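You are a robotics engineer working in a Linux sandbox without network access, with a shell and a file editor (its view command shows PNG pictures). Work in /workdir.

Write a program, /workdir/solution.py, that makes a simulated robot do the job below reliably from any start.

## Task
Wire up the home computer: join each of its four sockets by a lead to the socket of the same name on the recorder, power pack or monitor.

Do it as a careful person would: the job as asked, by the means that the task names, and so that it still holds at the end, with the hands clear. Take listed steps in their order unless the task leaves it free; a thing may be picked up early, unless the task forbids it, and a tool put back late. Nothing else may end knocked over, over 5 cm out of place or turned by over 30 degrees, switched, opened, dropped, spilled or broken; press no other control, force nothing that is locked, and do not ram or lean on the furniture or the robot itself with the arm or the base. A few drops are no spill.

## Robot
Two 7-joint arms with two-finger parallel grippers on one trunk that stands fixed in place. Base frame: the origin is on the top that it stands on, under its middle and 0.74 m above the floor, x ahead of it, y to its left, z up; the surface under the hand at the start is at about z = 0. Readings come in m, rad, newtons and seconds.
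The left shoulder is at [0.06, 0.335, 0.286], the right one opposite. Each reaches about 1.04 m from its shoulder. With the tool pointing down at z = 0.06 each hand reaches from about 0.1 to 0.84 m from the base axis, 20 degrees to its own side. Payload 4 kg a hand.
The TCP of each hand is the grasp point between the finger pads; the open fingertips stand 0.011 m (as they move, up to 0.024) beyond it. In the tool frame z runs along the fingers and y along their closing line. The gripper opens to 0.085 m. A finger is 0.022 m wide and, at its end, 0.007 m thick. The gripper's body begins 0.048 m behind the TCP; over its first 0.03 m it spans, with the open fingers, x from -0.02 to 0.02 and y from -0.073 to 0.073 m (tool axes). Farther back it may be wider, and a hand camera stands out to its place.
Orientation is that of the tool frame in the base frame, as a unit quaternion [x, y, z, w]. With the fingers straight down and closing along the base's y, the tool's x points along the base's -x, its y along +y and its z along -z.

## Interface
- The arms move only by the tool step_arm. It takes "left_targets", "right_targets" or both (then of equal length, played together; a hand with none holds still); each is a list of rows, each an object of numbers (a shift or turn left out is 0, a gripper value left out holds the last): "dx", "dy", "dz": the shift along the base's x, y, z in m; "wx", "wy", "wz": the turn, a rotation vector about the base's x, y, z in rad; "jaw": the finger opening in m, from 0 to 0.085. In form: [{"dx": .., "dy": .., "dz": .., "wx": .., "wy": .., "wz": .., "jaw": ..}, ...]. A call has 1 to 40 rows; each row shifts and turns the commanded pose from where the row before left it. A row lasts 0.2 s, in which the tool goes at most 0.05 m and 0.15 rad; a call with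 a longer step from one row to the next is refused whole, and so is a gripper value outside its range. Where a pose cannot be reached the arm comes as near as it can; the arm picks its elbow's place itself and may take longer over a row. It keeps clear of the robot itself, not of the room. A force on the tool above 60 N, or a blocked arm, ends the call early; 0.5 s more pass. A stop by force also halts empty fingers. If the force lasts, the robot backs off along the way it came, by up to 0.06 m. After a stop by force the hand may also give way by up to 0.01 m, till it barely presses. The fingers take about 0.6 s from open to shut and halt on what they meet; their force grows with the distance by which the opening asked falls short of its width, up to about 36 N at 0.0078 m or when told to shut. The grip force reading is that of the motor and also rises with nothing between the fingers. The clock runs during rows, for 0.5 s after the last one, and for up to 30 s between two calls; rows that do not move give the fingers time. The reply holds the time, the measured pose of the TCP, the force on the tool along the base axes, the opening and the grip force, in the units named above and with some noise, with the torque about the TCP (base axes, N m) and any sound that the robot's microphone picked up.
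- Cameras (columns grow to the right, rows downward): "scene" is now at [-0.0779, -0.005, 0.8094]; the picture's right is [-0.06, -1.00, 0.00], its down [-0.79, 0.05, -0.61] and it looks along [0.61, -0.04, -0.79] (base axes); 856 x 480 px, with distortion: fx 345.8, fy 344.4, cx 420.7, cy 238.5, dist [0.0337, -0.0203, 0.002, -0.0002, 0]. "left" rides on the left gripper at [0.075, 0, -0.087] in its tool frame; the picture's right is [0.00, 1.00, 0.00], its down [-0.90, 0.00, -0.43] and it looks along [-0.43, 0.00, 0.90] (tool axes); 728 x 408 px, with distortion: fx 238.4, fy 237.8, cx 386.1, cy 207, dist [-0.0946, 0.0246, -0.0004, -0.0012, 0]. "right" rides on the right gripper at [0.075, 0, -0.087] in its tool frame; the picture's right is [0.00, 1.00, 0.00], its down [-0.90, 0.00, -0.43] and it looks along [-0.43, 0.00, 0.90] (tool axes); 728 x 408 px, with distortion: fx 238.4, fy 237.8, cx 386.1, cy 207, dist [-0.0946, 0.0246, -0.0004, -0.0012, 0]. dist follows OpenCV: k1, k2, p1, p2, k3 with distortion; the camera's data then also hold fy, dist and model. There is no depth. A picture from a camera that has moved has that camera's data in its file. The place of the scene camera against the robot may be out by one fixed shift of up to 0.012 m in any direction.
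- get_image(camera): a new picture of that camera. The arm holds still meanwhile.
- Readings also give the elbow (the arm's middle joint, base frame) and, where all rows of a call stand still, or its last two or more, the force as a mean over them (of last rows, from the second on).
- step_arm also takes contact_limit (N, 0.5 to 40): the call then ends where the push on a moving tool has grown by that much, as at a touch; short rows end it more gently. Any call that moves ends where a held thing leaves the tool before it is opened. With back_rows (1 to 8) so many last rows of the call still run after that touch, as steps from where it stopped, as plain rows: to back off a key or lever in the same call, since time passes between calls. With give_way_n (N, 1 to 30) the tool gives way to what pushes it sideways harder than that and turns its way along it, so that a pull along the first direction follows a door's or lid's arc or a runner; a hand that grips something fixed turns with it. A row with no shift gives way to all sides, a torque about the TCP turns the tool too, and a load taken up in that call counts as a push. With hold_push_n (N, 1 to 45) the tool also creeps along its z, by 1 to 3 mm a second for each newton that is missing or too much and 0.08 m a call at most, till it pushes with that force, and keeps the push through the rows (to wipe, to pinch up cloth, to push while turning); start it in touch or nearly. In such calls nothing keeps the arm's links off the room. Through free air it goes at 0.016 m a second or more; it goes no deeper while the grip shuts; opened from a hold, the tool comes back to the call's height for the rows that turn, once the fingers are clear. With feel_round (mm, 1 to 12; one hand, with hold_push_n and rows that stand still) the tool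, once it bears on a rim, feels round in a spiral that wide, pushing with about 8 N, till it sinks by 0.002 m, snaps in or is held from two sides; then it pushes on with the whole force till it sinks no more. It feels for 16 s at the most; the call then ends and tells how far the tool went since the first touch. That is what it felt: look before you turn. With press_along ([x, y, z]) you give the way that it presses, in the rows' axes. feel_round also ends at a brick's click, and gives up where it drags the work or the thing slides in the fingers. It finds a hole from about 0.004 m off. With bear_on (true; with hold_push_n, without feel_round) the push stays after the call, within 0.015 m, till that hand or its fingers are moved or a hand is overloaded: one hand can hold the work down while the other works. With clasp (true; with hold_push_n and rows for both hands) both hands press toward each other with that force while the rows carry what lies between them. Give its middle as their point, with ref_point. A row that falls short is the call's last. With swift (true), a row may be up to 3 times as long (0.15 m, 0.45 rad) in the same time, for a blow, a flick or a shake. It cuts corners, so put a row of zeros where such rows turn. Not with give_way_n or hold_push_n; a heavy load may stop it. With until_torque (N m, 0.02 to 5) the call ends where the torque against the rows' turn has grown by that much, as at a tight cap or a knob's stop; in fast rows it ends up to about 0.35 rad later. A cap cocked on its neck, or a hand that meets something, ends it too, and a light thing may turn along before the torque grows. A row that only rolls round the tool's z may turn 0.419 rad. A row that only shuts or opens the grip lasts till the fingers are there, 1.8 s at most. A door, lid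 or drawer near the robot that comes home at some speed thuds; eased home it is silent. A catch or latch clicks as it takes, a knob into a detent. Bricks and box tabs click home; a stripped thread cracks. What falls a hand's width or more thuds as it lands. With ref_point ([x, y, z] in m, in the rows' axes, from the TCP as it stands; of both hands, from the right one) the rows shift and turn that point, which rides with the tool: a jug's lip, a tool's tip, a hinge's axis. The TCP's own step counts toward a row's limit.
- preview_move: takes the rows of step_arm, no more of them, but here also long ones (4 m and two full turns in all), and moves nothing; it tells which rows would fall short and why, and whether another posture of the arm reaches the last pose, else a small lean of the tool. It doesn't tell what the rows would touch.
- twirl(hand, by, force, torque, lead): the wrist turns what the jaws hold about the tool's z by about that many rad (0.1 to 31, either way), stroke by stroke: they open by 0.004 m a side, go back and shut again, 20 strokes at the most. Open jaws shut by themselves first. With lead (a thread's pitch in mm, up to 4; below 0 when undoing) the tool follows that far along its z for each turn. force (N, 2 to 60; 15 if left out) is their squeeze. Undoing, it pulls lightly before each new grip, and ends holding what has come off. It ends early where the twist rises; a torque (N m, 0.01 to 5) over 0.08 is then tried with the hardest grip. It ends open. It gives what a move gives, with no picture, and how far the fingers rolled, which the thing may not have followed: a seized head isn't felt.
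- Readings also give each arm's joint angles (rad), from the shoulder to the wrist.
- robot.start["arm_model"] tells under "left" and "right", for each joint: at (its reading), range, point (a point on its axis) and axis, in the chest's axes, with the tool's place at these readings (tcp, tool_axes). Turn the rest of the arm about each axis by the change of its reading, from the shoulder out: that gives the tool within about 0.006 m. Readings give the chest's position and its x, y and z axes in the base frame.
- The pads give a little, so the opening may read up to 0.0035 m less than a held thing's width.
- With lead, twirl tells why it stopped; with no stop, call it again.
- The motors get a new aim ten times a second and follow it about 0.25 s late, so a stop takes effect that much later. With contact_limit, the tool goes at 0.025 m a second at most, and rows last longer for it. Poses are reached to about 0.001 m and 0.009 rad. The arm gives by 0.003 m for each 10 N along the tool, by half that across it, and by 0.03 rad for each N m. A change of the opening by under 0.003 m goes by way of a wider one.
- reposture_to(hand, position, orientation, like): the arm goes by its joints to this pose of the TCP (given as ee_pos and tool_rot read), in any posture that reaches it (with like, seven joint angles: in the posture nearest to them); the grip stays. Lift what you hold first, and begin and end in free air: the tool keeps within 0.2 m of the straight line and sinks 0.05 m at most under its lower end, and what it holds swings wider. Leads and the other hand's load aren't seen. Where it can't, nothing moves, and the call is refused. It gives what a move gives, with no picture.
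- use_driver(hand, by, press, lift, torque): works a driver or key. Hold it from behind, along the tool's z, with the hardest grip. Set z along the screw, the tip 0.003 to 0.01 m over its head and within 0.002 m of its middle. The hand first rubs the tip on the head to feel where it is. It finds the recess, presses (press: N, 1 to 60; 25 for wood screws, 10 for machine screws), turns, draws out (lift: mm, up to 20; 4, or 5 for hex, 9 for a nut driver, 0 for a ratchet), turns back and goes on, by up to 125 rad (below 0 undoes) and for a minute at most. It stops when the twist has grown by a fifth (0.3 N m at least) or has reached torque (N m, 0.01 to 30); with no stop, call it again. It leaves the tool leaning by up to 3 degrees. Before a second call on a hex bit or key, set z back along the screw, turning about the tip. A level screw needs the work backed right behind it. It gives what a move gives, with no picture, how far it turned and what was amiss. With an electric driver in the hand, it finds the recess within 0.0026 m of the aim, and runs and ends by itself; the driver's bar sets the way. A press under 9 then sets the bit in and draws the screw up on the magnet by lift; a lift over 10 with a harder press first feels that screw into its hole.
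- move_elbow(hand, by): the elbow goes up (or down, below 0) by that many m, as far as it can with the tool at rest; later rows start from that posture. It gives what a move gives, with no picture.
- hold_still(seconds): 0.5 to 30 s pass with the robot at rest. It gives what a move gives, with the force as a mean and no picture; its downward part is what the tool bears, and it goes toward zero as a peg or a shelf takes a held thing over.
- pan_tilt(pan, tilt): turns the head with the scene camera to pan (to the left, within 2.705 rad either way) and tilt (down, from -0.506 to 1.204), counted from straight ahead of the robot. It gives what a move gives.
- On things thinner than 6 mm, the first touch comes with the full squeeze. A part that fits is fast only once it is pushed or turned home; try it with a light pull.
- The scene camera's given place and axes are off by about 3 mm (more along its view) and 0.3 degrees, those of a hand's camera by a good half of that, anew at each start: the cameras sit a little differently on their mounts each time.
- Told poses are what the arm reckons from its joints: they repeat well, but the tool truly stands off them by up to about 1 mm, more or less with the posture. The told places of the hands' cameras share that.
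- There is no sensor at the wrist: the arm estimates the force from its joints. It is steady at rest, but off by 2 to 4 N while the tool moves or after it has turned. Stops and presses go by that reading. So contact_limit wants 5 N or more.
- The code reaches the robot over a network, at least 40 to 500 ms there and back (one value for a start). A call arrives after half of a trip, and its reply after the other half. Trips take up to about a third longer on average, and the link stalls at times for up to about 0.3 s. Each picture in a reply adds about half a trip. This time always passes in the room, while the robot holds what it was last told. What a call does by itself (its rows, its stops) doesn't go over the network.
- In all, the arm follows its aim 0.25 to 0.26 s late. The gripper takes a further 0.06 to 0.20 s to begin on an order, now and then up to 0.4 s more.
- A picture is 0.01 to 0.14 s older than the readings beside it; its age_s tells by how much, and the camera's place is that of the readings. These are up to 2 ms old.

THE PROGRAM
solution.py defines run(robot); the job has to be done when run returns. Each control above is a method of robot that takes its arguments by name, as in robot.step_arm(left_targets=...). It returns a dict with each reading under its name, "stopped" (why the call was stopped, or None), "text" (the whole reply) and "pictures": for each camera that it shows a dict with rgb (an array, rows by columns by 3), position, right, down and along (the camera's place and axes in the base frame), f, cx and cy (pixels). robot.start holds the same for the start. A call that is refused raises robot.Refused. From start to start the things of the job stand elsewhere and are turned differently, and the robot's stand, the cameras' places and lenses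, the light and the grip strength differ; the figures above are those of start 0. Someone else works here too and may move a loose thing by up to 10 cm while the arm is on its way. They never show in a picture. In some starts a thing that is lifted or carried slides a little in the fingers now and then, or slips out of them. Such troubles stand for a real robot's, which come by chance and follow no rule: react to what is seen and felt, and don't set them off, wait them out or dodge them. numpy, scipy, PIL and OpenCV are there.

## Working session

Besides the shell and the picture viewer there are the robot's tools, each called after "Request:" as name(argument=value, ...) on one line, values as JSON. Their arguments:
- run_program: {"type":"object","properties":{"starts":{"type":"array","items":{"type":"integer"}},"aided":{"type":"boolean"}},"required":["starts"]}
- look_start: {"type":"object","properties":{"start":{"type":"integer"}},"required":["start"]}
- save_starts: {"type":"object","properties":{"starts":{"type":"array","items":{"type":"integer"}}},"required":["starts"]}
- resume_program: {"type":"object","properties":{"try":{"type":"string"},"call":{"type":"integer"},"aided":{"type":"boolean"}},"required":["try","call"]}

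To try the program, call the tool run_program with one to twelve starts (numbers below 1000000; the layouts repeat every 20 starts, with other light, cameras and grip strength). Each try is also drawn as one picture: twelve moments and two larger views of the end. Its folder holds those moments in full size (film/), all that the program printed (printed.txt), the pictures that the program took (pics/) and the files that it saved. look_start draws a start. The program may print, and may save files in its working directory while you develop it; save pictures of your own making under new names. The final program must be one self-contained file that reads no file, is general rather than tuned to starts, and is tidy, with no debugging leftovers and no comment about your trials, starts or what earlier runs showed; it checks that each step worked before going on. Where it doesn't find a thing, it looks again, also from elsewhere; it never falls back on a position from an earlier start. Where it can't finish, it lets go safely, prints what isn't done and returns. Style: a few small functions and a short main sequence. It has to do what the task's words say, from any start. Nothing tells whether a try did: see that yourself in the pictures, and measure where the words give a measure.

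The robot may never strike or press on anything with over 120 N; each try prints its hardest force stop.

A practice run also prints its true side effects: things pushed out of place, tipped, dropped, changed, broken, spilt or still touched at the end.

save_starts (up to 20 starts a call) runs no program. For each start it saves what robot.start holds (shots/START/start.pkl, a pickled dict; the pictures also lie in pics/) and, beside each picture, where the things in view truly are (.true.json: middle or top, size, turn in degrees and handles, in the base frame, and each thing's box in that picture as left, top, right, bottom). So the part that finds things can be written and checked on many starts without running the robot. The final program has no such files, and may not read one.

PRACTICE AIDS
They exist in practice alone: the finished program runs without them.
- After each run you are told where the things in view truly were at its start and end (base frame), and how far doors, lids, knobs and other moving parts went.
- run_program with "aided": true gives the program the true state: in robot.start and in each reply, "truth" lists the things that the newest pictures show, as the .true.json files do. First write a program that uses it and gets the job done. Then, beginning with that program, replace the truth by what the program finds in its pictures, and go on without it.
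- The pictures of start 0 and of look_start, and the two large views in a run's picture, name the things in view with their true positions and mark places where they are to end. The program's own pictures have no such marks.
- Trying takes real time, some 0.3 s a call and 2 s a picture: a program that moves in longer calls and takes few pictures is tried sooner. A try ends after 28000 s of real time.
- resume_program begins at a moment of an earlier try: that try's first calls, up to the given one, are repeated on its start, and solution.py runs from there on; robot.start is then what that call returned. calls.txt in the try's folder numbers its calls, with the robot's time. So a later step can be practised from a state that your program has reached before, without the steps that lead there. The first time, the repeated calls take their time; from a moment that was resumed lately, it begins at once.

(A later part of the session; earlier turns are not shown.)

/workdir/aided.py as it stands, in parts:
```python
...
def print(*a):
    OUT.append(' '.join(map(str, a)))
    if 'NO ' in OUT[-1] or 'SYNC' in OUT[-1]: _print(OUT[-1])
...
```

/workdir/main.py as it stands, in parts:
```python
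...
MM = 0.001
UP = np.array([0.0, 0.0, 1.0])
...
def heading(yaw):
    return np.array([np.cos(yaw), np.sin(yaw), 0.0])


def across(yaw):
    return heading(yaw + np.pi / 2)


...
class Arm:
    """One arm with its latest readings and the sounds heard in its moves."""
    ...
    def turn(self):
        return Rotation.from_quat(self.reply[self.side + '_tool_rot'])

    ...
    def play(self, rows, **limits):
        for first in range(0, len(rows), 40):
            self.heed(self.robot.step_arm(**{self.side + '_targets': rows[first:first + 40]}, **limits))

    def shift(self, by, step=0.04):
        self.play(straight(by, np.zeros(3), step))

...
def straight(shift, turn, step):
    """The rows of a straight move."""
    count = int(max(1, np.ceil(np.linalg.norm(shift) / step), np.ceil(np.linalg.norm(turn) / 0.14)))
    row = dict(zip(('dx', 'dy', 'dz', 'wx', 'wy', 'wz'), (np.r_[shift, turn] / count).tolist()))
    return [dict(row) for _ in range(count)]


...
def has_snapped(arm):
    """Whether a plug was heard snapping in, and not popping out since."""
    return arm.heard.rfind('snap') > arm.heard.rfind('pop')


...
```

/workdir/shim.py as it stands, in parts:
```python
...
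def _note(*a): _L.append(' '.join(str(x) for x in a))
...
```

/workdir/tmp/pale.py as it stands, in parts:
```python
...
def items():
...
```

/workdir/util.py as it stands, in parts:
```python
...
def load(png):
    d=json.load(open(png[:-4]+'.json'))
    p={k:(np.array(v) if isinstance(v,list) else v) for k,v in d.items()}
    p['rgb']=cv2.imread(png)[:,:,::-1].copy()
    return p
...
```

```bash
cd /workdir; python3 tmp/strokes2.py runs/031_* runs/034_* 2>&1 | cut -c1-170 | head -70; cat > tmp/probe2.py <<'E'


# ======== probe, development only ========
def _tr(robot, tag, cam='left'):
    st = robot.get_image(camera=cam)
    _note('TRUTH', tag, [(t['name'], t['centre'], t.get('yaw'), t.get('tilt')) for t in st['truth'] if t['name'] in ('blue plug', 'power pack')])
def _run(robot):
    _note('START', {k: v for k, v in robot.start.items() if k.startswith('left') or k in ('t', 'text')})
    _tr(robot, 'now')
E
cat main.py shim.py tmp/probe2.py > tmp/x.py; python3 - <<'E'
s=open('/workdir/tmp/x.py').read()
open('/workdir/solution.py','w').write(s)
E
```

```text
pack 37 pushes [(1, 37)] feel [(4, 5), (5, 18), (6, 13), (7, 1)]
mon 36 pushes [(1, 36)] feel [(4, 5), (5, 20), (6, 10), (7, 1)]
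comp 73 pushes [(1, 61), (2, 12)] feel [(3, 1), (4, 8), (5, 41), (6, 18), (7, 4), (8, 1)]
jack 154 pushes [(1, 108), (2, 34), (3, 4), (4, 1), (5, 7)] feel [(4, 10), (5, 8), (6, 34), (7, 45), (8, 43), (9, 13), (10, 1)]
('pack', 'POWER', 5, 1, np.float64(-0.9), '013_start10', [np.float64(8.3)], array([ 4.8, -2.7, -2.5]))
('pack', 'POWER', 6, 1, np.float64(0.8), '013_start12', [np.float64(13.3)], array([ 8. ,  0.9, -3. ]))
('pack', 'POWER', 5, 1, np.float64(-0.8), '013_start15', [np.float64(10.1)], array([ 4.2,  1.2, -2.1]))
('pack', 'POWER', 6, 1, np.float64(0.7), '013_start16', [np.float64(11.6)], array([ 6.5,  1.1, -1.2]))
('pack', 'POWER', 4, 1, np.float64(-2.1), '013_start17', [np.float64(9.5)], array([ 4.7, -2.6, -3.1]))
('comp', 'VIDEO', 4, 2, np.float64(7.1), '013_start17', [np.float64(9.5), np.float64(8.3)], array([ 3.2, -1.8, -3.6]))
('comp', 'POWER', 4, 1, np.float64(-1.2), '013_start17', [np.float64(11.1)], array([ 4.8, -0.6, -2.6]))
('mon', 'VIDEO', 4, 1, np.float64(-2.7), '013_start17', [np.float64(14.2)], array([ 6.7, -0.9, -1.3]))
('pack', 'POWER', 6, 1, np.float64(1.3), '013_start18', [np.float64(12.0)], array([ 6. ,  0.6, -1.8]))
('pack', 'POWER', 6, 1, np.float64(3.5), '013_start19', [np.float64(7.2)], array([ 7.6, -0.8, -0.8]))
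('pack', 'POWER', 5, 1, np.float64(0.3), '013_start8', [np.float64(13.1)], array([ 6.8,  2.1, -0.7]))
('jack', 'FAIL', 10, 5, 0, '013_start8', [np.float64(18.5), np.float64(19.4), np.float64(18.7), np.float64(18.5), np.float64(20.2)], array([ 7.4,  3. , -0.6]))
('pack', 'POWER', 5, 1, np.float64(1.5), '019_start20', [np.float64(8.1)], array([ 5.2,  2. , -1.4]))
('pack', 'POWER', 5, 1, np.float64(-0.6), '019_start21', [np.float64(7.8)], array([ 3.2,  1.8, -1.2]))
('comp', 'VIDEO', 4, 1, np.float64(0.1), '019_start21', [np.float64(9.6)], array([5.1, 0.7, 0.4]))
('pack', 'POWER', 5, 1, np.float64(1.0), '019_start22', [np.float64(8.0)], array([ 3.6, -1.1, -1.2]))
('pack', 'POWER', 5, 1, np.float64(1.1), '019_start23', [np.float64(9.6)], array([ 4. ,  0.9, -4.5]))
('jack', 'MIC', 4, 2, np.float64(-0.2), '019_start23', [np.float64(10.4), np.float64(14.1)], array([ 4.5,  0.7, -2.3]))
('comp', 'POWER', 4, 1, np.float64(-1.0), '019_start23', [np.float64(14.9)], array([ 7.5,  2.3, -3.3]))
('pack', 'POWER', 6, 1, np.float64(4.9), '019_start24', [np.float64(9.9)], array([ 8.3,  3.3, -1. ]))
('pack', 'POWER', 5, 1, np.float64(0.6), '019_start25', [np.float64(12.7)], array([ 7.1, -1.3,  0. ]))
('mon', 'VIDEO', 4, 1, np.float64(-1.1), '019_start25', [np.float64(10.5)], array([ 4.9,  0.6, -1.3]))
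('pack', 'POWER', 4, 1, np.float64(-1.2), '019_start26', [np.float64(10.7)], array([ 4.2,  2.5, -2. ]))
('pack', 'POWER', 6, 1, np.float64(2.0), '019_start27', [np.float64(8.8)], array([ 5.3, -1.6, -1. ]))
('jack', 'EAR', 4, 2, np.float64(-0.8), '019_start27', [np.float64(11.9), np.float64(12.5)], array([ 2.2, -5.6, -2.3]))
('pack', 'POWER', 7, 1, np.float64(2.6), '019_start28', [np.float64(13.0)], array([7.4, 0.1, 0.7]))
('jack', 'EAR', 4, 2, np.float64(1.6), '019_start28', [np.float64(7.5), np.float64(16.6)], array([ 4.7, -3.1, -2.8]))
('pack', 'POWER', 6, 1, np.float64(1.6), '019_start29', [np.float64(10.4)], array([ 5.1, -1. ,  0.2]))
('pack', 'POWER', 5, 1, np.float64(0.6), '019_start31', [np.float64(8.4)], array([ 2.3, -1.4, -1.6]))
('pack', 'POWER', 6, 1, np.float64(2.6), '019_start33', [np.float64(8.0)], array([ 5.1,  0. , -2.2]))
('pack', 'POWER', 6, 1, np.float64(1.9), '023_start30', [np.float64(7.7)], array([ 5.6,  1.9, -1.4]))
('comp', 'POWER', 4, 1, np.float64(0.1), '023_start32', [np.float64(8.9)], array([ 4. ,  1. , -0.5]))
('pack', 'POWER', 4, 1, np.float64(-1.5), '023_start32', [np.float64(9.0)], array([ 2.2, -0.9, -4.2]))
('mon', 'VIDEO', 4, 1, np.float64(-1.1), '023_start32', [np.float64(10.7)], array([ 7.1, -0.7,  0. ]))
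('comp', 'VIDEO', 4, 1, np.float64(-2.1), '023_start32', [np.float64(13.1)], array([ 4.4, -0.2, -1.8]))
('jack', 'MIC', 7, 3, np.float64(14.7), '023_start34', [np.float64(6.0), np.float64(6.8), np.float64(12.5)], array([ 2.9, -3.5, -0.6]))
('pack', 'POWER', 6, 1, np.float64(1.2), '023_start34', [np.float64(7.7)], array([ 2.7,  1.6, -1.3]))
('pack', 'POWER', 5, 1, np.float64(0.6), '023_start35', [np.float64(10.3)], array([ 5.3, -0.5, -1.7]))
('pack', 'POWER', 4, 1, np.float64(0.0), '023_start36', [np.float64(11.4)], array([ 5.1,  0.8, -1.7]))
('pack', 'POWER', 5, 1, np.float64(0.6), '023_start37', [np.float64(11.3)], array([ 7.2, -3.2, -2.5]))
('comp', 'POWER', 4, 1, np.float64(-0.2), '023_start37', [np.float64(11.9)], array([4.5, 1.1, 0.6]))
('pack', 'POWER', 5, 1, np.float64(-0.1), '023_start38', [np.float64(11.3)], array([ 6.4,  1.5, -0.5]))
('pack', 'POWER', 6, 1, np.float64(2.5), '023_start39', [np.float64(10.1)], array([ 6. , -0.9, -1. ]))
('mon', 'VIDEO', 4, 1, np.float64(-1.7), '023_start39', [np.float64(10.7)], array([ 4.6, -0.9, -1.4]))
('pack', 'POWER', 5, 1, np.float64(1.9), '023_start48', [np.float64(9.7)], array([ 3.4,  0.2, -2. ]))
('jack', 'MIC', 7, 3, np.float64(14.1), '023_start48', [np.float64(7.1), np.float64(5.3), np.float64(14.0)], array([ 4.5,  1.9, -2.2]))
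('pack', 'POWER', 6, 1, np.float64(0.1), '026_start5200', [np.float64(9.8)], array([ 3.1, -2.6, -1.8]))
('jack', 'MIC', 7, 4, np.float64(15.7), '026_start5200', [np.float64(10.0), np.float64(7.3), np.float64(13.7), np.float64(17.9)], array([ 2.9, -0.2, -2.3]))
('pack', 'POWER', 6, 1, np.float64(0.7), '026_start5209', [np.float64(14.5)], array([ 6.9, -2.3, -1.6]))
('jack', 'EAR', 4, 3, np.float64(0.3), '031_start51', [np.float64(20.3), np.float64(21.0), np.float64(11.6)], array([ 6.1, -1.3, -2.8]))
('jack', 'FAIL', 4, 5, 0, '031_start51', [np.float64(6.6), np.float64(12.5), np.float64(18.7), np.float64(19.9), np.float64(19.3)], array([ 6.7,  1.1, -2.9]))
('pack', 'POWER', 5, 1, np.float64(-1.5), '031_start51', [np.float64(15.3)], array([ 6.4,  1.5, -5. ]))
('mon', 'VIDEO', 4, 1, np.float64(-0.8), '031_start51', [np.float64(9.7)], array([ 3.5,  1.5, -4.7]))
('jack', 'FAIL', 4, 2, 0, '031_start53', [np.float64(2.8), np.float64(3.2)], array([ 4.8, -0.8, -0.9]))
('jack', 'MIC', 6, 3, np.float64(12.8), '031_start53', [np.float64(6.2), np.float64(8.8), np.float64(16.2)], array([ 5.7, -0.5, -0.3]))
('pack', 'POWER', 4, 1, np.float64(-1.9), '031_start53', [np.float64(11.3)], array([5. , 0.9, 1. ]))
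('jack', 'FAIL', 4, 5, 0, '031_start53', [np.float64(12.6), np.float64(21.5), np.float64(20.0), np.float64(22.4), np.float64(22.2)], array([ 7.5,  0.9, -2.5]))
('comp', 'VIDEO', 3, 1, np.float64(-3.3), '031_start53', [np.float64(10.6)], array([ 4.3, -2.1,  1.9]))
('jack', 'FAIL', 4, 5, 0, '031_start66', [np.float64(22.5), np.float64(19.0), np.float64(19.3), np.float64(18.5), np.float64(19.7)], array([ 5.2, -1.9, -3.2]))
('jack', 'FAIL', 4, 5, 0, '031_start66', [np.float64(21.8), np.float64(20.9), np.float64(20.7), np.float64(22.1), np.float64(22.4)], array([ 5. , -3.6, -2.8]))
('pack', 'POWER', 5, 1, np.float64(-1.4), '031_start66', [np.float64(12.1)], array([ 5.8, -0.4, -0.5]))
('jack', 'FAIL', 5, 5, 0, '031_start68', [np.float64(23.2), np.float64(21.1), np.float64(21.6), np.float64(21.4), np.float64(20.4)], array([10.8,  0.4, -3.9]))
('pack', 'POWER', 5, 1, np.float64(-0.7), '031_start68', [np.float64(13.9)], array([ 6.3,  1.2, -2.5]))
('jack', 'FAIL', 4, 5, 0, '031_start68', [np.float64(11.3), np.float64(19.4), np.float64(21.9), np.float64(20.1), np.float64(21.4)], array([ 7. , -0.1,  0. ]))
('comp', 'VIDEO', 4, 2, np.float64(-0.9), '031_start68', [np.float64(22.0), np.float64(16.2)], array([ 7.5,  2.4, -2.6]))
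('pack', 'POWER', 5, 1, np.float64(1.6), '034_start84353', [np.float64(9.7)], array([ 7.5,  0.3, -6.2]))
```

Request:
resume_program(try="033_start84353", call=42, aided=true)

```text
start 84353: the program ran to its end; ended at 88 s after 1 calls; force stops 0; side effects: power lead b is still touched; picture: runs/035_start84353/film.png
truly, at the start (base frame, m): white lead middle [0.615, -0.24, 0.003]; white plug middle [0.491, -0.124, 0.006], turned 89.0 degrees; white plug middle [0.488, -0.363, 0.006], turned 94.0 degrees; grey lead middle [0.618, -0.26, 0.003]; grey plug middle [0.535, -0.184, 0.006], turned 83.0 degrees; grey plug middle [0.519, -0.313, 0.006], turned 84.0 degrees; blue lead middle [0.617, 0.134, 0.002]; blue plug middle [0.485, 0.043, 0.006], turned 73.0 degrees; blue plug middle [0.556, 0.282, 0.006], turned 73.0 degrees; yellow lead middle [0.648, 0.15, 0.0]; yellow plug middle [0.485, -0.024, 0.006], turned 81.0 degrees; yellow plug middle [0.546, 0.366, 0.006], turned 81.0 degrees; data recorder middle [0.31, -0.298, 0.033], turned 90.0 degrees; power resistor middle [0.448, -0.515, 0.115], turned 98.0 degrees; power pack middle [0.356, 0.169, 0.031], turned 92.0 degrees; test monitor middle [0.307, 0.341, 0.095], turned 83.0 degrees
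truly, at the end (base frame, m): white lead middle [0.615, -0.24, 0.003]; white plug middle [0.491, -0.124, 0.006], turned 89.0 degrees; white plug middle [0.488, -0.363, 0.006], turned 94.0 degrees; grey lead middle [0.618, -0.26, 0.003]; grey plug middle [0.535, -0.184, 0.006], turned 83.0 degrees; grey plug middle [0.519, -0.313, 0.006], turned 84.0 degrees; blue lead middle [0.58, 0.087, 0.008]; blue plug middle [0.485, 0.04, 0.006], turned 56.0 degrees; blue plug middle [0.464, 0.173, 0.035], turned 92.0 degrees; yellow lead middle [0.648, 0.15, 0.0]; yellow plug middle [0.485, -0.024, 0.006], turned 81.0 degrees; yellow plug middle [0.546, 0.366, 0.006], turned 81.0 degrees; power pack middle [0.328, 0.167, 0.031], turned 92.0 degrees; test monitor middle [0.307, 0.341, 0.095], turned 83.0 degrees; power resistor middle [0.448, -0.515, 0.115], turned 98.0 degrees; home computer middle [0.31, -0.044, 0.032], turned 88.0 degrees
```

```bash
cd /workdir; cat runs/035_start84353/out.txt | cut -c1-1500; ls runs/035_start84353 runs/035_start84353/pics | head -30; sed -n '/picture left line_up/,/## push_home/p' runs/034_start84353/out.txt | cut -c1-180 | head -20; grep -n "line_up" runs/034_start84353/out.txt | head
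```

```text
START {'text': "t: 87.8\nleft_ee_pos: [0.4648, 0.1732, 0.0533]\nleft_tool_rot: [1.0, 0.021, 0.0, -0.002]\nleft_contact_force: [3.4, -0.5, -2.6]\nleft_moment: [0.07, 0.36, -0.01]\nleft_grip_width: 0.0116\nleft_grasp_force: 32.5\nleft_joint angles: [0.38, 0.649, 0.016, 1.883, -0.012, 0.611, -0.4]\nleft_elbow: [0.2989, 0.241, 0.621]\nright_ee_pos: [0.5007, -0.3301, 0.2795]\nright_tool_rot: [1.0, 0.002, 0.002, -0.003]\nright_contact_force: [7.9, 1.8, 3.2]\nright_moment: [-0.06, 1.3, -0.06]\nright_grip_width: 0.0853\nright_grasp_force: 0.1\nright_joint angles: [0.01, 0.337, 0.024, 1.536, -0.014, 1.264, 0.019]\nright_elbow: [0.1989, -0.334, 0.6829]\nleft joints allow a turn about the tool's z of: [4.538, -3.665]\nchest position: [0.0001, -0.0001, 0.2857]\nchest axes: [[1.0, 0.0, 0.0], [0.0, 1.0, 0.0], [0.0, 0.0, 1.0]]\nhead pan, tilt: [-0.005, 0.918]", 't': 87.8, 'left_ee_pos': [0.4648, 0.1732, 0.0533], 'left_tool_rot': [1.0, 0.021, 0.0, -0.002], 'left_contact_force': [3.4, -0.5, -2.6], 'left_moment': [0.07, 0.36, -0.01], 'left_grip_width': 0.0116, 'left_grasp_force': 32.5, 'left_joint angles': [0.38, 0.649, 0.016, 1.883, -0.012, 0.611, -0.4], 'left_elbow': [0.2989, 0.241, 0.621], "left joints allow a turn about the tool's z of": [4.538, -3.665]}
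  1 picture left _run/_tr 
TRUTH now [('blue plug', [0.485, 0.04, 0.006], 56.0, 90), ('blue plug', [0.464, 0.173, 0.035], 92.0, 94), ('power pack', [0.328, 0.167, 0.031], 92.0, 0)]
runs/035_start84353:
calls.txt
film
film.png
log.pkl
out.txt
pics
printed.txt
solution.py

runs/035_start84353/pics:
055_left.json
055_left.png
37: 31 picture left plug_in/line_up 
39: 32 l line_up/shift          t=78.1 at=[0.4987 0.1753 0.0529] cmd=[-16.9   0.7  -0.1] short=[-0.   0.2 -0.7] F=[-0.1, 0.0, -1.7] w=0.0116    E [0.316 0.245 0.609]
73: 59 picture right plug_in/line_up 
75: 60 r line_up/shift          t=118.7 at=[ 0.4581 -0.2664  0.0511] cmd=[-15.1  -1.   -0.5] short=[-0.6 -0.3  0.4] F=[-1.3, -0.1, 1.3] w=0.0116    E [ 0.3   -0.298  0.63 ]
112: 90 picture right plug_in/line_up 
114: 91 r line_up/shift          t=162.5 at=[ 0.4545 -0.1532  0.0529] cmd=[-16.   -0.9  -0.1] short=[-1.1  0.1 -0.1] F=[0.8, 0.6, -0.1] w=0.012    E [ 0.293 -0.23   0.621]
151:121 picture right plug_in/line_up 
153:122 r line_up/shift          t=205.6 at=[ 0.4537 -0.3251  0.0521] cmd=[-15.8  -2.3  -0.1] short=[ 0.3  0.3 -0.2] F=[-0.7, 0.0, 1.0] w=0.0116    E [ 0.296 -0.331  0.634]
191:153 picture right plug_in/line_up 
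193:154 r line_up/shift          t=249.2 at=[ 0.4552 -0.0933  0.0525] cmd=[-14.8  -1.2   0.2] short=[-0.8 -0.1 -0.5] F=[-0.8, 0.9, -0.4] w=0.0116    E [ 0.291 -0.193  0.61 ]
```

Request:
resume_program(try="033_start84353", call=32, aided=true)

```text
start 84353: the program ran to its end; ended at 78 s after 1 calls; force stops 0; side effects: power lead b is still touched; picture: runs/036_start84353/film.png
truly, at the start (base frame, m): white lead middle [0.615, -0.24, 0.003]; white plug middle [0.491, -0.124, 0.006], turned 89.0 degrees; white plug middle [0.488, -0.363, 0.006], turned 94.0 degrees; grey lead middle [0.618, -0.26, 0.003]; grey plug middle [0.535, -0.184, 0.006], turned 83.0 degrees; grey plug middle [0.519, -0.313, 0.006], turned 84.0 degrees; blue lead middle [0.617, 0.134, 0.002]; blue plug middle [0.485, 0.043, 0.006], turned 73.0 degrees; blue plug middle [0.556, 0.282, 0.006], turned 73.0 degrees; yellow lead middle [0.648, 0.15, 0.0]; yellow plug middle [0.485, -0.024, 0.006], turned 81.0 degrees; yellow plug middle [0.546, 0.366, 0.006], turned 81.0 degrees; data recorder middle [0.31, -0.298, 0.033], turned 90.0 degrees; power resistor middle [0.448, -0.515, 0.115], turned 98.0 degrees; power pack middle [0.356, 0.169, 0.031], turned 92.0 degrees; test monitor middle [0.307, 0.341, 0.095], turned 83.0 degrees
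truly, at the end (base frame, m): white lead middle [0.615, -0.24, 0.003]; white plug middle [0.491, -0.124, 0.006], turned 89.0 degrees; white plug middle [0.488, -0.363, 0.006], turned 94.0 degrees; grey lead middle [0.618, -0.26, 0.003]; grey plug middle [0.535, -0.184, 0.006], turned 83.0 degrees; grey plug middle [0.519, -0.313, 0.006], turned 84.0 degrees; blue lead middle [0.597, 0.087, 0.008]; blue plug middle [0.485, 0.04, 0.006], turned 60.0 degrees; blue plug middle [0.498, 0.174, 0.034], turned 92.0 degrees; yellow lead middle [0.648, 0.15, 0.0]; yellow plug middle [0.485, -0.024, 0.006], turned 81.0 degrees; yellow plug middle [0.546, 0.366, 0.006], turned 81.0 degrees; power pack middle [0.356, 0.169, 0.031], turned 92.0 degrees; power resistor middle [0.448, -0.515, 0.115], turned 98.0 degrees; test monitor middle [0.307, 0.341, 0.095], turned 83.0 degrees; home computer middle [0.31, -0.044, 0.032], turned 88.0 degrees
```

Request:
resume_program(try="033_start84353", call=114, aided=true)

```text
start 84353: the program ran to its end; ended at 224 s after 1 calls; force stops 0; side effects: power lead b is still touched; picture: runs/037_start84353/film.png
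truly, at the start (base frame, m): white lead middle [0.615, -0.24, 0.003]; white plug middle [0.491, -0.124, 0.006], turned 89.0 degrees; white plug middle [0.488, -0.363, 0.006], turned 94.0 degrees; grey lead middle [0.618, -0.26, 0.003]; grey plug middle [0.535, -0.184, 0.006], turned 83.0 degrees; grey plug middle [0.519, -0.313, 0.006], turned 84.0 degrees; blue lead middle [0.617, 0.134, 0.002]; blue plug middle [0.485, 0.043, 0.006], turned 73.0 degrees; blue plug middle [0.556, 0.282, 0.006], turned 73.0 degrees; yellow lead middle [0.648, 0.15, 0.0]; yellow plug middle [0.485, -0.024, 0.006], turned 81.0 degrees; yellow plug middle [0.546, 0.366, 0.006], turned 81.0 degrees; data recorder middle [0.31, -0.298, 0.033], turned 90.0 degrees; power resistor middle [0.448, -0.515, 0.115], turned 98.0 degrees; power pack middle [0.356, 0.169, 0.031], turned 92.0 degrees; test monitor middle [0.307, 0.341, 0.095], turned 83.0 degrees
truly, at the end (base frame, m): white lead middle [0.616, -0.24, 0.002]; white plug middle [0.491, -0.124, 0.006], turned 89.0 degrees; white plug middle [0.488, -0.363, 0.006], turned 94.0 degrees; grey lead middle [0.556, -0.249, 0.012]; grey plug middle [0.527, -0.169, 0.006], turned 74.0 degrees; grey plug middle [0.42, -0.266, 0.032], turned 90.0 degrees; blue lead middle [0.584, 0.089, 0.009]; blue plug middle [0.485, 0.039, 0.006], turned 60.0 degrees; blue plug middle [0.469, 0.173, 0.032], turned 92.0 degrees; yellow lead middle [0.648, 0.15, 0.0]; yellow plug middle [0.485, -0.024, 0.006], turned 81.0 degrees; yellow plug middle [0.546, 0.366, 0.006], turned 81.0 degrees; power pack middle [0.328, 0.167, 0.031], turned 92.0 degrees; test monitor middle [0.307, 0.341, 0.095], turned 83.0 degrees; power resistor middle [0.448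, -0.515, 0.115], turned 98.0 degrees; home computer middle [0.31, -0.044, 0.032], turned 88.0 degrees
```

```bash
cd /workdir; for d in runs/036_* runs/037_*; do echo $d; grep -o "'left_ee_pos.*'left_grasp_force': [0-9.]*" $d/out.txt; grep TRUTH $d/out.txt; done; sed -n '37,54p' runs/034_start84353/out.txt | cut -c1-170; python3 - <<'E'
import pickle
for f in pickle.load(open('runs/034_start84353/log.pkl','rb')):
    if f['n'] in (26,31): print([(t['name'], t['centre'], t.get('yaw'), t.get('tilt')) for t in f['truth'] if t['name'] in ('blue plug', 'power pack')])
E
```

```text
runs/036_start84353
'left_ee_pos': [0.4985, 0.1742, 0.0531], 'left_tool_rot': [1.0, 0.021, 0.0, -0.002], 'left_contact_force': [2.3, 0.3, -1.4], 'left_moment': [0.06, 0.36, -0.08], 'left_grip_width': 0.0116, 'left_grasp_force': 32.5
TRUTH now [('blue plug', [0.485, 0.04, 0.006], 60.0, 90), ('blue plug', [0.498, 0.174, 0.034], 92.0, 94), ('power pack', [0.356, 0.169, 0.031], 92.0, 0)]
runs/037_start84353
'left_ee_pos': [0.4703, 0.1731, 0.0521], 'left_tool_rot': [1.0, 0.014, 0.001, -0.002], 'left_contact_force': [0.6, 1.6, -1.8], 'left_moment': [-0.06, 0.12, -0.04], 'left_grip_width': 0.0116, 'left_grasp_force': 32.5
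TRUTH now [('blue plug', [0.485, 0.039, 0.006], 60.0, 90), ('blue plug', [0.469, 0.173, 0.032], 92.0, 90), ('power pack', [0.328, 0.167, 0.031], 92.0, 0)]
 31 picture left plug_in/line_up 
## held_sideways -0.0008000000000000327
 32 l line_up/shift          t=78.1 at=[0.4987 0.1753 0.0529] cmd=[-16.9   0.7  -0.1] short=[-0.   0.2 -0.7] F=[-0.1, 0.0, -1.7] w=0.0116    E [0.316 0.245 0.609]
 33 l push_home/shift        t=79.2 at=[0.4969 0.1755 0.0527] cmd=[-2.5 -0.1  0. ] short=[-0.7 -0.3  0.2] F=[0.3, 1.5, -0.8] w=0.0116    E [0.316 0.245 0.609]
 34 l push_home/shift        t=80.3 at=[0.4939 0.1746 0.0523] cmd=[-2.5 -0.1  0. ] short=[0.5 0.8 0.4] F=[1.3, 1.2, -1.5] w=0.0116    E [0.315 0.244 0.61 ]
 35 l push_home/shift        t=81.3 at=[0.492  0.1746 0.0517] cmd=[-2.5 -0.1  0. ] short=[-0.6 -0.1  0.6] F=[3.5, 0.0, -2.0] w=0.0116    E [0.313 0.244 0.611]
 36 l push_home/shift        t=82.4 at=[0.4904 0.1748 0.0519] cmd=[-2.5 -0.1  0. ] short=[-0.9 -0.3 -0.2] F=[5.1, 0.5, -6.1] w=0.0116    E [0.312 0.244 0.612]
 37 l push_home/shift        t=83.4 at=[0.4891 0.1746 0.0517] cmd=[-2.5 -0.1  0. ] short=[-1.2  0.1  0.2] F=[7.5, 0.3, -6.2] w=0.0116    E [0.311 0.244 0.613]
 38 l push_home/shift        t=84.3 at=[0.4798 0.1752 0.0523] cmd=[-11.1  -0.5   0. ] short=[-1.8 -1.1 -0.6] F=[9.7, 2.1, -4.5] w=0.0116    E [0.305 0.243 0.617]
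 39 l push_home/shift        t=85.4 at=[0.4798 0.175  0.0519] cmd=[4.7 0.2 0. ] short=[4.7 0.4 0.4] F=[1.2, 3.6, -3.2] w=0.0116 ['heard: snap']   E [0.308 0.243 0.615]
 40 l push_home/shift        t=86.5 at=[0.48   0.1749 0.0518] cmd=[3.  0.1 0. ] short=[2.8 0.2 0.1] F=[-2.7, 4.1, -1.7] w=0.0116    E [0.309 0.243 0.614]
 41 l push_home/shift        t=87.3 at=[0.4799 0.1749 0.0519] cmd=[-3.  -0.1  0. ] short=[-2.9 -0.1 -0.1] F=[0.4, 4.1, -3.3] w=0.0116    E [0.308 0.243 0.614]
## push_home Socket(POWER [0.466 0.173] 2.5 open)
 42 l let_go/set_jaw         t=88.9 at=[0.4802 0.1742 0.0521] cmd=[0 0 0] short=[-0.3  0.7 -0.2] F=[1.6, 1.9, -1.2] w=0.0216    E [0.308 0.243 0.615]
 43 l let_go/shift           t=90.5 at=[0.4809 0.1746 0.113 ] cmd=[ 0.4  0.  60. ] short=[-0.3 -0.4 -0.9] F=[-1.3, -0.7, -2.4] w=0.0216    E [0.272 0.256 0.642]
 44 l inspect/travel         t=92.3 at=[0.5258 0.1757 0.0994] cmd=[ 45.   1. -13.] short=[ 0.1 -0.1  0.6] F=[-1.6, 0.4, 0.4] w=0.0853    E [0.344 0.257 0.588]
 45 picture left plug_in/inspect 
## inspect Socket(POWER [0.461 0.174] 2.5 F)
[('blue plug', [0.485, 0.043, 0.006], 73.0, 90), ('blue plug', [0.556, 0.282, 0.006], 73.0, 90), ('power pack', [0.356, 0.169, 0.031], 92.0, 0)]
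[('blue plug', [0.485, 0.041, 0.006], 60.0, 90), ('blue plug', [0.515, 0.175, 0.032], 92.0, 92), ('power pack', [0.356, 0.169, 0.031], 92.0, 0)]
```

Request:
resume_program(try="033_start84353", call=118, aided=true)

```text
start 84353: the program ran to its end; ended at 229 s after 1 calls; force stops 0; side effects: power lead b is still touched; picture: runs/038_start84353/film.png
truly, at the start (base frame, m): white lead middle [0.615, -0.24, 0.003]; white plug middle [0.491, -0.124, 0.006], turned 89.0 degrees; white plug middle [0.488, -0.363, 0.006], turned 94.0 degrees; grey lead middle [0.618, -0.26, 0.003]; grey plug middle [0.535, -0.184, 0.006], turned 83.0 degrees; grey plug middle [0.519, -0.313, 0.006], turned 84.0 degrees; blue lead middle [0.617, 0.134, 0.002]; blue plug middle [0.485, 0.043, 0.006], turned 73.0 degrees; blue plug middle [0.556, 0.282, 0.006], turned 73.0 degrees; yellow lead middle [0.648, 0.15, 0.0]; yellow plug middle [0.485, -0.024, 0.006], turned 81.0 degrees; yellow plug middle [0.546, 0.366, 0.006], turned 81.0 degrees; data recorder middle [0.31, -0.298, 0.033], turned 90.0 degrees; power resistor middle [0.448, -0.515, 0.115], turned 98.0 degrees; power pack middle [0.356, 0.169, 0.031], turned 92.0 degrees; test monitor middle [0.307, 0.341, 0.095], turned 83.0 degrees
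truly, at the end (base frame, m): white lead middle [0.616, -0.24, 0.002]; white plug middle [0.491, -0.124, 0.006], turned 89.0 degrees; white plug middle [0.488, -0.363, 0.006], turned 94.0 degrees; grey lead middle [0.556, -0.249, 0.012]; grey plug middle [0.527, -0.169, 0.006], turned 74.0 degrees; grey plug middle [0.42, -0.266, 0.032], turned 90.0 degrees; blue lead middle [0.58, 0.089, 0.009]; blue plug middle [0.485, 0.039, 0.006], turned 59.0 degrees; blue plug middle [0.462, 0.173, 0.032], turned 92.0 degrees; yellow lead middle [0.648, 0.15, 0.0]; yellow plug middle [0.485, -0.024, 0.006], turned 81.0 degrees; yellow plug middle [0.546, 0.366, 0.006], turned 81.0 degrees; power pack middle [0.328, 0.168, 0.031], turned 92.0 degrees; test monitor middle [0.307, 0.341, 0.095], turned 83.0 degrees; power resistor middle [0.448, -0.515, 0.115], turned 98.0 degrees; home computer middle [0.31, -0.044, 0.032], turned 88.0 degrees
```

Request:
resume_program(try="033_start84353", call=120, aided=true)

```text
start 84353: the program ran to its end; ended at 230 s after 1 calls; force stops 0; side effects: power lead b is still touched; picture: runs/039_start84353/film.png
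truly, at the start (base frame, m): white lead middle [0.615, -0.24, 0.003]; white plug middle [0.491, -0.124, 0.006], turned 89.0 degrees; white plug middle [0.488, -0.363, 0.006], turned 94.0 degrees; grey lead middle [0.618, -0.26, 0.003]; grey plug middle [0.535, -0.184, 0.006], turned 83.0 degrees; grey plug middle [0.519, -0.313, 0.006], turned 84.0 degrees; blue lead middle [0.617, 0.134, 0.002]; blue plug middle [0.485, 0.043, 0.006], turned 73.0 degrees; blue plug middle [0.556, 0.282, 0.006], turned 73.0 degrees; yellow lead middle [0.648, 0.15, 0.0]; yellow plug middle [0.485, -0.024, 0.006], turned 81.0 degrees; yellow plug middle [0.546, 0.366, 0.006], turned 81.0 degrees; data recorder middle [0.31, -0.298, 0.033], turned 90.0 degrees; power resistor middle [0.448, -0.515, 0.115], turned 98.0 degrees; power pack middle [0.356, 0.169, 0.031], turned 92.0 degrees; test monitor middle [0.307, 0.341, 0.095], turned 83.0 degrees
truly, at the end (base frame, m): white lead middle [0.616, -0.24, 0.002]; white plug middle [0.491, -0.124, 0.006], turned 89.0 degrees; white plug middle [0.488, -0.363, 0.006], turned 94.0 degrees; grey lead middle [0.556, -0.249, 0.012]; grey plug middle [0.527, -0.169, 0.006], turned 74.0 degrees; grey plug middle [0.42, -0.266, 0.032], turned 90.0 degrees; blue lead middle [0.574, 0.089, 0.009]; blue plug middle [0.485, 0.038, 0.006], turned 58.0 degrees; blue plug middle [0.452, 0.173, 0.032], turned 92.0 degrees; yellow lead middle [0.648, 0.15, 0.0]; yellow plug middle [0.485, -0.024, 0.006], turned 81.0 degrees; yellow plug middle [0.546, 0.366, 0.006], turned 81.0 degrees; power pack middle [0.321, 0.168, 0.031], turned 92.0 degrees; test monitor middle [0.307, 0.341, 0.095], turned 83.0 degrees; power resistor middle [0.448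, -0.515, 0.115], turned 98.0 degrees; home computer middle [0.31, -0.044, 0.032], turned 88.0 degrees
```

Request:
resume_program(try="033_start84353", call=124, aided=true)

```text
start 84353: the program ran to its end; ended at 234 s after 1 calls; force stops 0; side effects: power lead b is still touched; picture: runs/040_start84353/film.png
truly, at the start (base frame, m): white lead middle [0.615, -0.24, 0.003]; white plug middle [0.491, -0.124, 0.006], turned 89.0 degrees; white plug middle [0.488, -0.363, 0.006], turned 94.0 degrees; grey lead middle [0.618, -0.26, 0.003]; grey plug middle [0.535, -0.184, 0.006], turned 83.0 degrees; grey plug middle [0.519, -0.313, 0.006], turned 84.0 degrees; blue lead middle [0.617, 0.134, 0.002]; blue plug middle [0.485, 0.043, 0.006], turned 73.0 degrees; blue plug middle [0.556, 0.282, 0.006], turned 73.0 degrees; yellow lead middle [0.648, 0.15, 0.0]; yellow plug middle [0.485, -0.024, 0.006], turned 81.0 degrees; yellow plug middle [0.546, 0.366, 0.006], turned 81.0 degrees; data recorder middle [0.31, -0.298, 0.033], turned 90.0 degrees; power resistor middle [0.448, -0.515, 0.115], turned 98.0 degrees; power pack middle [0.356, 0.169, 0.031], turned 92.0 degrees; test monitor middle [0.307, 0.341, 0.095], turned 83.0 degrees
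truly, at the end (base frame, m): white lead middle [0.616, -0.24, 0.002]; white plug middle [0.491, -0.124, 0.006], turned 89.0 degrees; white plug middle [0.488, -0.363, 0.006], turned 94.0 degrees; grey lead middle [0.556, -0.249, 0.012]; grey plug middle [0.527, -0.169, 0.006], turned 74.0 degrees; grey plug middle [0.42, -0.266, 0.032], turned 90.0 degrees; blue lead middle [0.563, 0.09, 0.009]; blue plug middle [0.485, 0.038, 0.006], turned 56.0 degrees; blue plug middle [0.431, 0.172, 0.032], turned 92.0 degrees; yellow lead middle [0.648, 0.15, 0.0]; yellow plug middle [0.485, -0.024, 0.006], turned 81.0 degrees; yellow plug middle [0.546, 0.366, 0.006], turned 81.0 degrees; power pack middle [0.304, 0.167, 0.031], turned 92.0 degrees; test monitor middle [0.307, 0.341, 0.095], turned 83.0 degrees; home computer middle [0.31, -0.044, 0.032], turned 88.0 degrees; power resistor middle [0.448, -0.515, 0.115], turned 98.0 degrees
```

```bash
cd /workdir; for d in runs/038_* runs/039_* runs/040_*; do echo $d; grep -o "'left_ee_pos.*'left_grasp_force': [0-9.]*" $d/out.txt; grep TRUTH $d/out.txt; done
```

```text
runs/038_start84353
'left_ee_pos': [0.4631, 0.1729, 0.0518], 'left_tool_rot': [1.0, 0.015, 0.003, -0.002], 'left_contact_force': [5.0, 0.8, -1.3], 'left_moment': [0.11, 0.07, -0.12], 'left_grip_width': 0.0116, 'left_grasp_force': 32.5
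TRUTH now [('blue plug', [0.485, 0.039, 0.006], 59.0, 90), ('blue plug', [0.462, 0.173, 0.032], 92.0, 90), ('power pack', [0.328, 0.168, 0.031], 92.0, 0)]
runs/039_start84353
'left_ee_pos': [0.4533, 0.173, 0.0517], 'left_tool_rot': [1.0, 0.015, 0.001, -0.001], 'left_contact_force': [3.5, 0.9, -1.0], 'left_moment': [0.1, 0.15, 0.02], 'left_grip_width': 0.0116, 'left_grasp_force': 32.5
TRUTH now [('blue plug', [0.485, 0.038, 0.006], 58.0, 90), ('blue plug', [0.452, 0.173, 0.032], 92.0, 90), ('power pack', [0.321, 0.168, 0.031], 92.0, 0)]
runs/040_start84353
'left_ee_pos': [0.4323, 0.1718, 0.0516], 'left_tool_rot': [1.0, 0.016, -0.001, -0.001], 'left_contact_force': [-1.0, 0.1, -1.1], 'left_moment': [0.1, -0.04, -0.05], 'left_grip_width': 0.0116, 'left_grasp_force': 32.5
TRUTH now [('blue plug', [0.485, 0.038, 0.006], 56.0, 90), ('blue plug', [0.431, 0.172, 0.032], 92.0, 90), ('power pack', [0.304, 0.167, 0.031], 92.0, 0)]
```

```bash
cd /workdir; cat > tmp/probe3.py <<'E'


# ======== probe, development only ========
def _tr(robot, tag, cam='left'):
    st = robot.get_image(camera=cam)
    pl = [t for t in st['truth'] if t['name'] == 'blue plug' and t['centre'][2] > 0.02]; pk = [t for t in st['truth'] if t['name'] == 'power pack']
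    if pl and pk: _note('TRUTH', tag, pl[0]['centre'], pl[0]['yaw'], pl[0]['tilt'], pk[0]['centre'], pk[0]['yaw'], 'gap', round((pl[0]['centre'][0] - pk[0]['centre'][0] - 0.125) * 1000))
    else: _note('TRUTH', tag, pl, pk)
def _run(robot):
    arm = Arm(robot, 'left'); normal = heading(arm.turn.as_euler('ZYX')[0])
    aim = arm.at @ normal - 2.8 * MM
    def drive(to, step):
        nonlocal aim
        arm.shift((to - aim) * normal, step)
        aim = to
        return arm.at @ normal
    _tr(robot, 'start')
    touch = arm.at @ normal
    for i in range(5):
        pushed = drive(arm.at @ normal - 14 * MM, 0.02)
        _tr(robot, 'pushed')
        if has_snapped(arm): break
        drive(pushed, 0.004)
        if has_snapped(arm): break
        drive(pushed + 7 * MM, 0.001)
        _tr(robot, 'drawn')
    _tr(robot, 'end')
E
cat main.py shim.py tmp/probe3.py > solution.py
```

```text
(no output)
```

Request:
resume_program(try="033_start84353", call=118, aided=true)

```text
start 84353: the program ran to its end; ended at 253 s after 27 calls; force stops 0; side effects: power lead b is still touched; picture: runs/041_start84353/film.png
truly, at the start (base frame, m): white lead middle [0.615, -0.24, 0.003]; white plug middle [0.491, -0.124, 0.006], turned 89.0 degrees; white plug middle [0.488, -0.363, 0.006], turned 94.0 degrees; grey lead middle [0.618, -0.26, 0.003]; grey plug middle [0.535, -0.184, 0.006], turned 83.0 degrees; grey plug middle [0.519, -0.313, 0.006], turned 84.0 degrees; blue lead middle [0.617, 0.134, 0.002]; blue plug middle [0.485, 0.043, 0.006], turned 73.0 degrees; blue plug middle [0.556, 0.282, 0.006], turned 73.0 degrees; yellow lead middle [0.648, 0.15, 0.0]; yellow plug middle [0.485, -0.024, 0.006], turned 81.0 degrees;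 yellow plug middle [0.546, 0.366, 0.006], turned 81.0 degrees; data recorder middle [0.31, -0.298, 0.033], turned 90.0 degrees; power resistor middle [0.448, -0.515, 0.115], turned 98.0 degrees; power pack middle [0.356, 0.169, 0.031], turned 92.0 degrees; test monitor middle [0.307, 0.341, 0.095], turned 83.0 degrees
truly, at the end (base frame, m): white lead middle [0.616, -0.24, 0.002]; white plug middle [0.491, -0.124, 0.006], turned 89.0 degrees; white plug middle [0.488, -0.363, 0.006], turned 94.0 degrees; grey lead middle [0.556, -0.249, 0.012]; grey plug middle [0.527, -0.169, 0.006], turned 74.0 degrees; grey plug middle [0.42, -0.266, 0.032], turned 90.0 degrees; blue lead middle [0.578, 0.089, 0.009]; blue plug middle [0.485, 0.038, 0.006], turned 57.0 degrees; blue plug middle [0.461, 0.172, 0.032], turned 92.0 degrees; yellow lead middle [0.648, 0.15, 0.0]; yellow plug middle [0.485, -0.024, 0.006], turned 81.0 degrees; yellow plug middle [0.546, 0.366, 0.006], turned 81.0 degrees; power pack middle [0.32, 0.167, 0.031], turned 92.0 degrees; test monitor middle [0.307, 0.341, 0.095], turned 83.0 degrees; power resistor middle [0.448, -0.515, 0.115], turned 98.0 degrees; home computer middle [0.31, -0.044, 0.032], turned 88.0 degrees
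```

```bash
cd /workdir; grep -v "picture left _run/_tr $" $(ls -d runs/* | tail -1)/out.txt | cut -c1-175
```

```text
TRUTH start [0.462, 0.173, 0.032] 92.0 90 [0.328, 0.168, 0.031] 92.0 gap 9
  2 l _run/shift             t=229.3 at=[0.4539 0.173  0.0518] cmd=[-11.2  -0.3   0. ] short=[-2.  -0.4  0. ] F=[10.9, 0.8, -2.4] w=0.0116    E [0.292 0.24  0.625]
TRUTH pushed [0.453, 0.173, 0.032] 92.0 90 [0.321, 0.167, 0.031] 92.0 gap 7
  4 l _run/shift             t=230.6 at=[0.4541 0.1729 0.0515] cmd=[4.8 0.1 0. ] short=[4.6 0.2 0.3] F=[3.8, 1.0, -0.3] w=0.0116    E [0.295 0.241 0.624]
  5 l _run/shift             t=232.9 at=[0.4617 0.1727 0.052 ] cmd=[7.  0.2 0. ] short=[-0.6  0.4 -0.5] F=[-0.5, -0.2, -1.7] w=0.0116    E [0.298 0.241 0.621]
TRUTH drawn [0.46, 0.173, 0.032] 92.0 90 [0.321, 0.167, 0.031] 92.0 gap 14
  7 l _run/shift             t=234.0 at=[0.4536 0.1732 0.0521] cmd=[-13.2  -0.4   0. ] short=[-5.1 -0.9 -0.1] F=[10.5, 1.7, -3.6] w=0.0116    E [0.292 0.24  0.625]
TRUTH pushed [0.452, 0.173, 0.032] 92.0 89 [0.321, 0.168, 0.031] 92.0 gap 6
  9 l _run/shift             t=235.5 at=[0.4535 0.1731 0.0516] cmd=[5.9 0.2 0. ] short=[6.  0.3 0.5] F=[0.1, -0.2, -0.6] w=0.0116    E [0.295 0.241 0.623]
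 10 l _run/shift             t=237.7 at=[0.4617 0.1729 0.0524] cmd=[7.  0.2 0. ] short=[-1.2  0.4 -0.8] F=[-0.7, 1.8, -1.0] w=0.0116    E [0.298 0.241 0.621]
TRUTH drawn [0.46, 0.173, 0.033] 92.0 90 [0.321, 0.168, 0.031] 92.0 gap 14
 12 l _run/shift             t=238.8 at=[0.4537 0.173  0.052 ] cmd=[-12.9  -0.4   0. ] short=[-4.9 -0.5  0.4] F=[8.2, 1.9, -3.5] w=0.0116    E [0.292 0.24  0.625]
TRUTH pushed [0.453, 0.173, 0.032] 92.0 90 [0.32, 0.168, 0.031] 92.0 gap 8
 14 l _run/shift             t=240.3 at=[0.454  0.173  0.0516] cmd=[6.  0.2 0. ] short=[5.7 0.2 0.4] F=[-1.2, 0.1, -0.7] w=0.0116    E [0.295 0.241 0.623]
 15 l _run/shift             t=242.5 at=[0.4624 0.1727 0.0525] cmd=[7.  0.2 0. ] short=[-1.4  0.5 -0.9] F=[-1.1, 2.1, -0.2] w=0.0116    E [0.298 0.241 0.621]
TRUTH drawn [0.461, 0.173, 0.033] 92.0 90 [0.32, 0.168, 0.031] 92.0 gap 16
 17 l _run/shift             t=243.7 at=[0.4538 0.1731 0.052 ] cmd=[-12.3  -0.4   0. ] short=[-3.7 -0.8  0.5] F=[7.3, 2.8, -2.6] w=0.0116    E [0.292 0.24  0.625]
TRUTH pushed [0.453, 0.173, 0.032] 92.0 90 [0.32, 0.167, 0.031] 92.0 gap 8
 19 l _run/shift             t=244.9 at=[0.454  0.173  0.0516] cmd=[5.4 0.2 0. ] short=[5.2 0.3 0.4] F=[-2.5, 0.4, -0.2] w=0.0116    E [0.295 0.241 0.623]
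 20 l _run/shift             t=247.2 at=[0.4629 0.1729 0.0519] cmd=[7.  0.2 0. ] short=[-1.9  0.3 -0.3] F=[-0.1, 1.1, -0.7] w=0.0116    E [0.299 0.241 0.621]
TRUTH drawn [0.462, 0.173, 0.032] 92.0 90 [0.32, 0.167, 0.031] 92.0 gap 17
 22 l _run/shift             t=248.3 at=[0.4542 0.1724 0.0518] cmd=[-11.9  -0.4   0. ] short=[-3.2  0.1  0.1] F=[8.1, 1.0, -3.1] w=0.0116    E [0.293 0.24  0.625]
TRUTH pushed [0.453, 0.172, 0.032] 92.0 90 [0.32, 0.167, 0.031] 92.0 gap 8
 24 l _run/shift             t=249.8 at=[0.4544 0.1723 0.0514] cmd=[5.3 0.2 0. ] short=[5.1 0.3 0.4] F=[0.0, 0.9, -0.4] w=0.0116    E [0.295 0.24  0.623]
 25 l _run/shift             t=252.0 at=[0.4628 0.1722 0.052 ] cmd=[7.  0.2 0. ] short=[-1.4  0.3 -0.6] F=[-0.7, 1.1, -0.3] w=0.0116    E [0.299 0.241 0.621]
TRUTH drawn [0.462, 0.172, 0.032] 92.0 90 [0.32, 0.167, 0.031] 92.0 gap 17
TRUTH end [0.461, 0.172, 0.032] 92.0 90 [0.32, 0.167, 0.031] 92.0 gap 16
```

```bash
cd /workdir; cat > tmp/probe4.py <<'E'


# ======== probe, development only ========
def _tr(robot, tag, cam='left'):
    st = robot.get_image(camera=cam)
    pl = [t for t in st['truth'] if t['name'] == 'blue plug' and t['centre'][2] > 0.02]; pk = [t for t in st['truth'] if t['name'] == 'power pack']
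    if pl and pk: _note('TRUTH', tag, pl[0]['centre'], pl[0]['yaw'], pl[0]['tilt'], pk[0]['centre'], pk[0]['yaw'], 'gap', round((pl[0]['centre'][0] - pk[0]['centre'][0] - 0.125) * 1000))
    else: _note('TRUTH', tag, pl, pk)
def _run(robot):
    arm = Arm(robot, 'left'); yaw = arm.turn.as_euler('ZYX')[0]; normal = heading(yaw)
    aim = arm.at @ normal - 2.8 * MM
    def drive(to, step):
        nonlocal aim
        arm.shift((to - aim) * normal, step)
        aim = to
        return arm.at @ normal
    def circle(r, n=8, hold=1):
        pts = [np.zeros(3)] + [r * (np.cos(a) * across(yaw) + np.sin(a) * UP) for a in np.arange(n + 1) * 2 * np.pi / n] + [np.zeros(3)]
        arm.play([row for a, b in zip(pts, pts[1:]) for row in straight(b - a, np.zeros(3), 0.04) + [{'dx': 0.0}] * (hold - 1)])
    _tr(robot, 'start')
    for i in range(4):
        circle(1.5 * MM)
        _tr(robot, 'circled')
        if has_snapped(arm): break
        drive(arm.at @ normal - 3 * MM, 1.5 * MM)
        _tr(robot, 'loaded')
        if has_snapped(arm): break
    if not has_snapped(arm):
        pushed = drive(arm.at @ normal - 14 * MM, 0.02)
        drive(pushed, 0.004)
    _tr(robot, 'end')
E
cat main.py shim.py tmp/probe4.py > solution.py
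```

```text
(no output)
```

Request:
resume_program(try="033_start84353", call=118, aided=true)

```text
start 84353: the program ran to its end; ended at 248 s after 20 calls; force stops 0; side effects: power lead b is still touched; picture: runs/042_start84353/film.png
truly, at the start (base frame, m): white lead middle [0.615, -0.24, 0.003]; white plug middle [0.491, -0.124, 0.006], turned 89.0 degrees; white plug middle [0.488, -0.363, 0.006], turned 94.0 degrees; grey lead middle [0.618, -0.26, 0.003]; grey plug middle [0.535, -0.184, 0.006], turned 83.0 degrees; grey plug middle [0.519, -0.313, 0.006], turned 84.0 degrees; blue lead middle [0.617, 0.134, 0.002]; blue plug middle [0.485, 0.043, 0.006], turned 73.0 degrees; blue plug middle [0.556, 0.282, 0.006], turned 73.0 degrees; yellow lead middle [0.648, 0.15, 0.0]; yellow plug middle [0.485, -0.024, 0.006], turned 81.0 degrees; yellow plug middle [0.546, 0.366, 0.006], turned 81.0 degrees; data recorder middle [0.31, -0.298, 0.033], turned 90.0 degrees; power resistor middle [0.448, -0.515, 0.115], turned 98.0 degrees; power pack middle [0.356, 0.169, 0.031], turned 92.0 degrees; test monitor middle [0.307, 0.341, 0.095], turned 83.0 degrees
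truly, at the end (base frame, m): white lead middle [0.616, -0.24, 0.002]; white plug middle [0.491, -0.124, 0.006], turned 89.0 degrees; white plug middle [0.488, -0.363, 0.006], turned 94.0 degrees; grey lead middle [0.556, -0.249, 0.012]; grey plug middle [0.527, -0.169, 0.006], turned 74.0 degrees; grey plug middle [0.42, -0.266, 0.032], turned 90.0 degrees; blue lead middle [0.574, 0.09, 0.009]; blue plug middle [0.485, 0.038, 0.006], turned 58.0 degrees; blue plug middle [0.452, 0.173, 0.032], turned 92.0 degrees; yellow lead middle [0.648, 0.15, 0.0]; yellow plug middle [0.485, -0.024, 0.006], turned 81.0 degrees; yellow plug middle [0.546, 0.366, 0.006], turned 81.0 degrees; power pack middle [0.32, 0.168, 0.031], turned 93.0 degrees; test monitor middle [0.307, 0.341, 0.095], turned 83.0 degrees; power resistor middle [0.448, -0.515, 0.115], turned 98.0 degrees; home computer middle [0.31, -0.044, 0.032], turned 88.0 degrees
```

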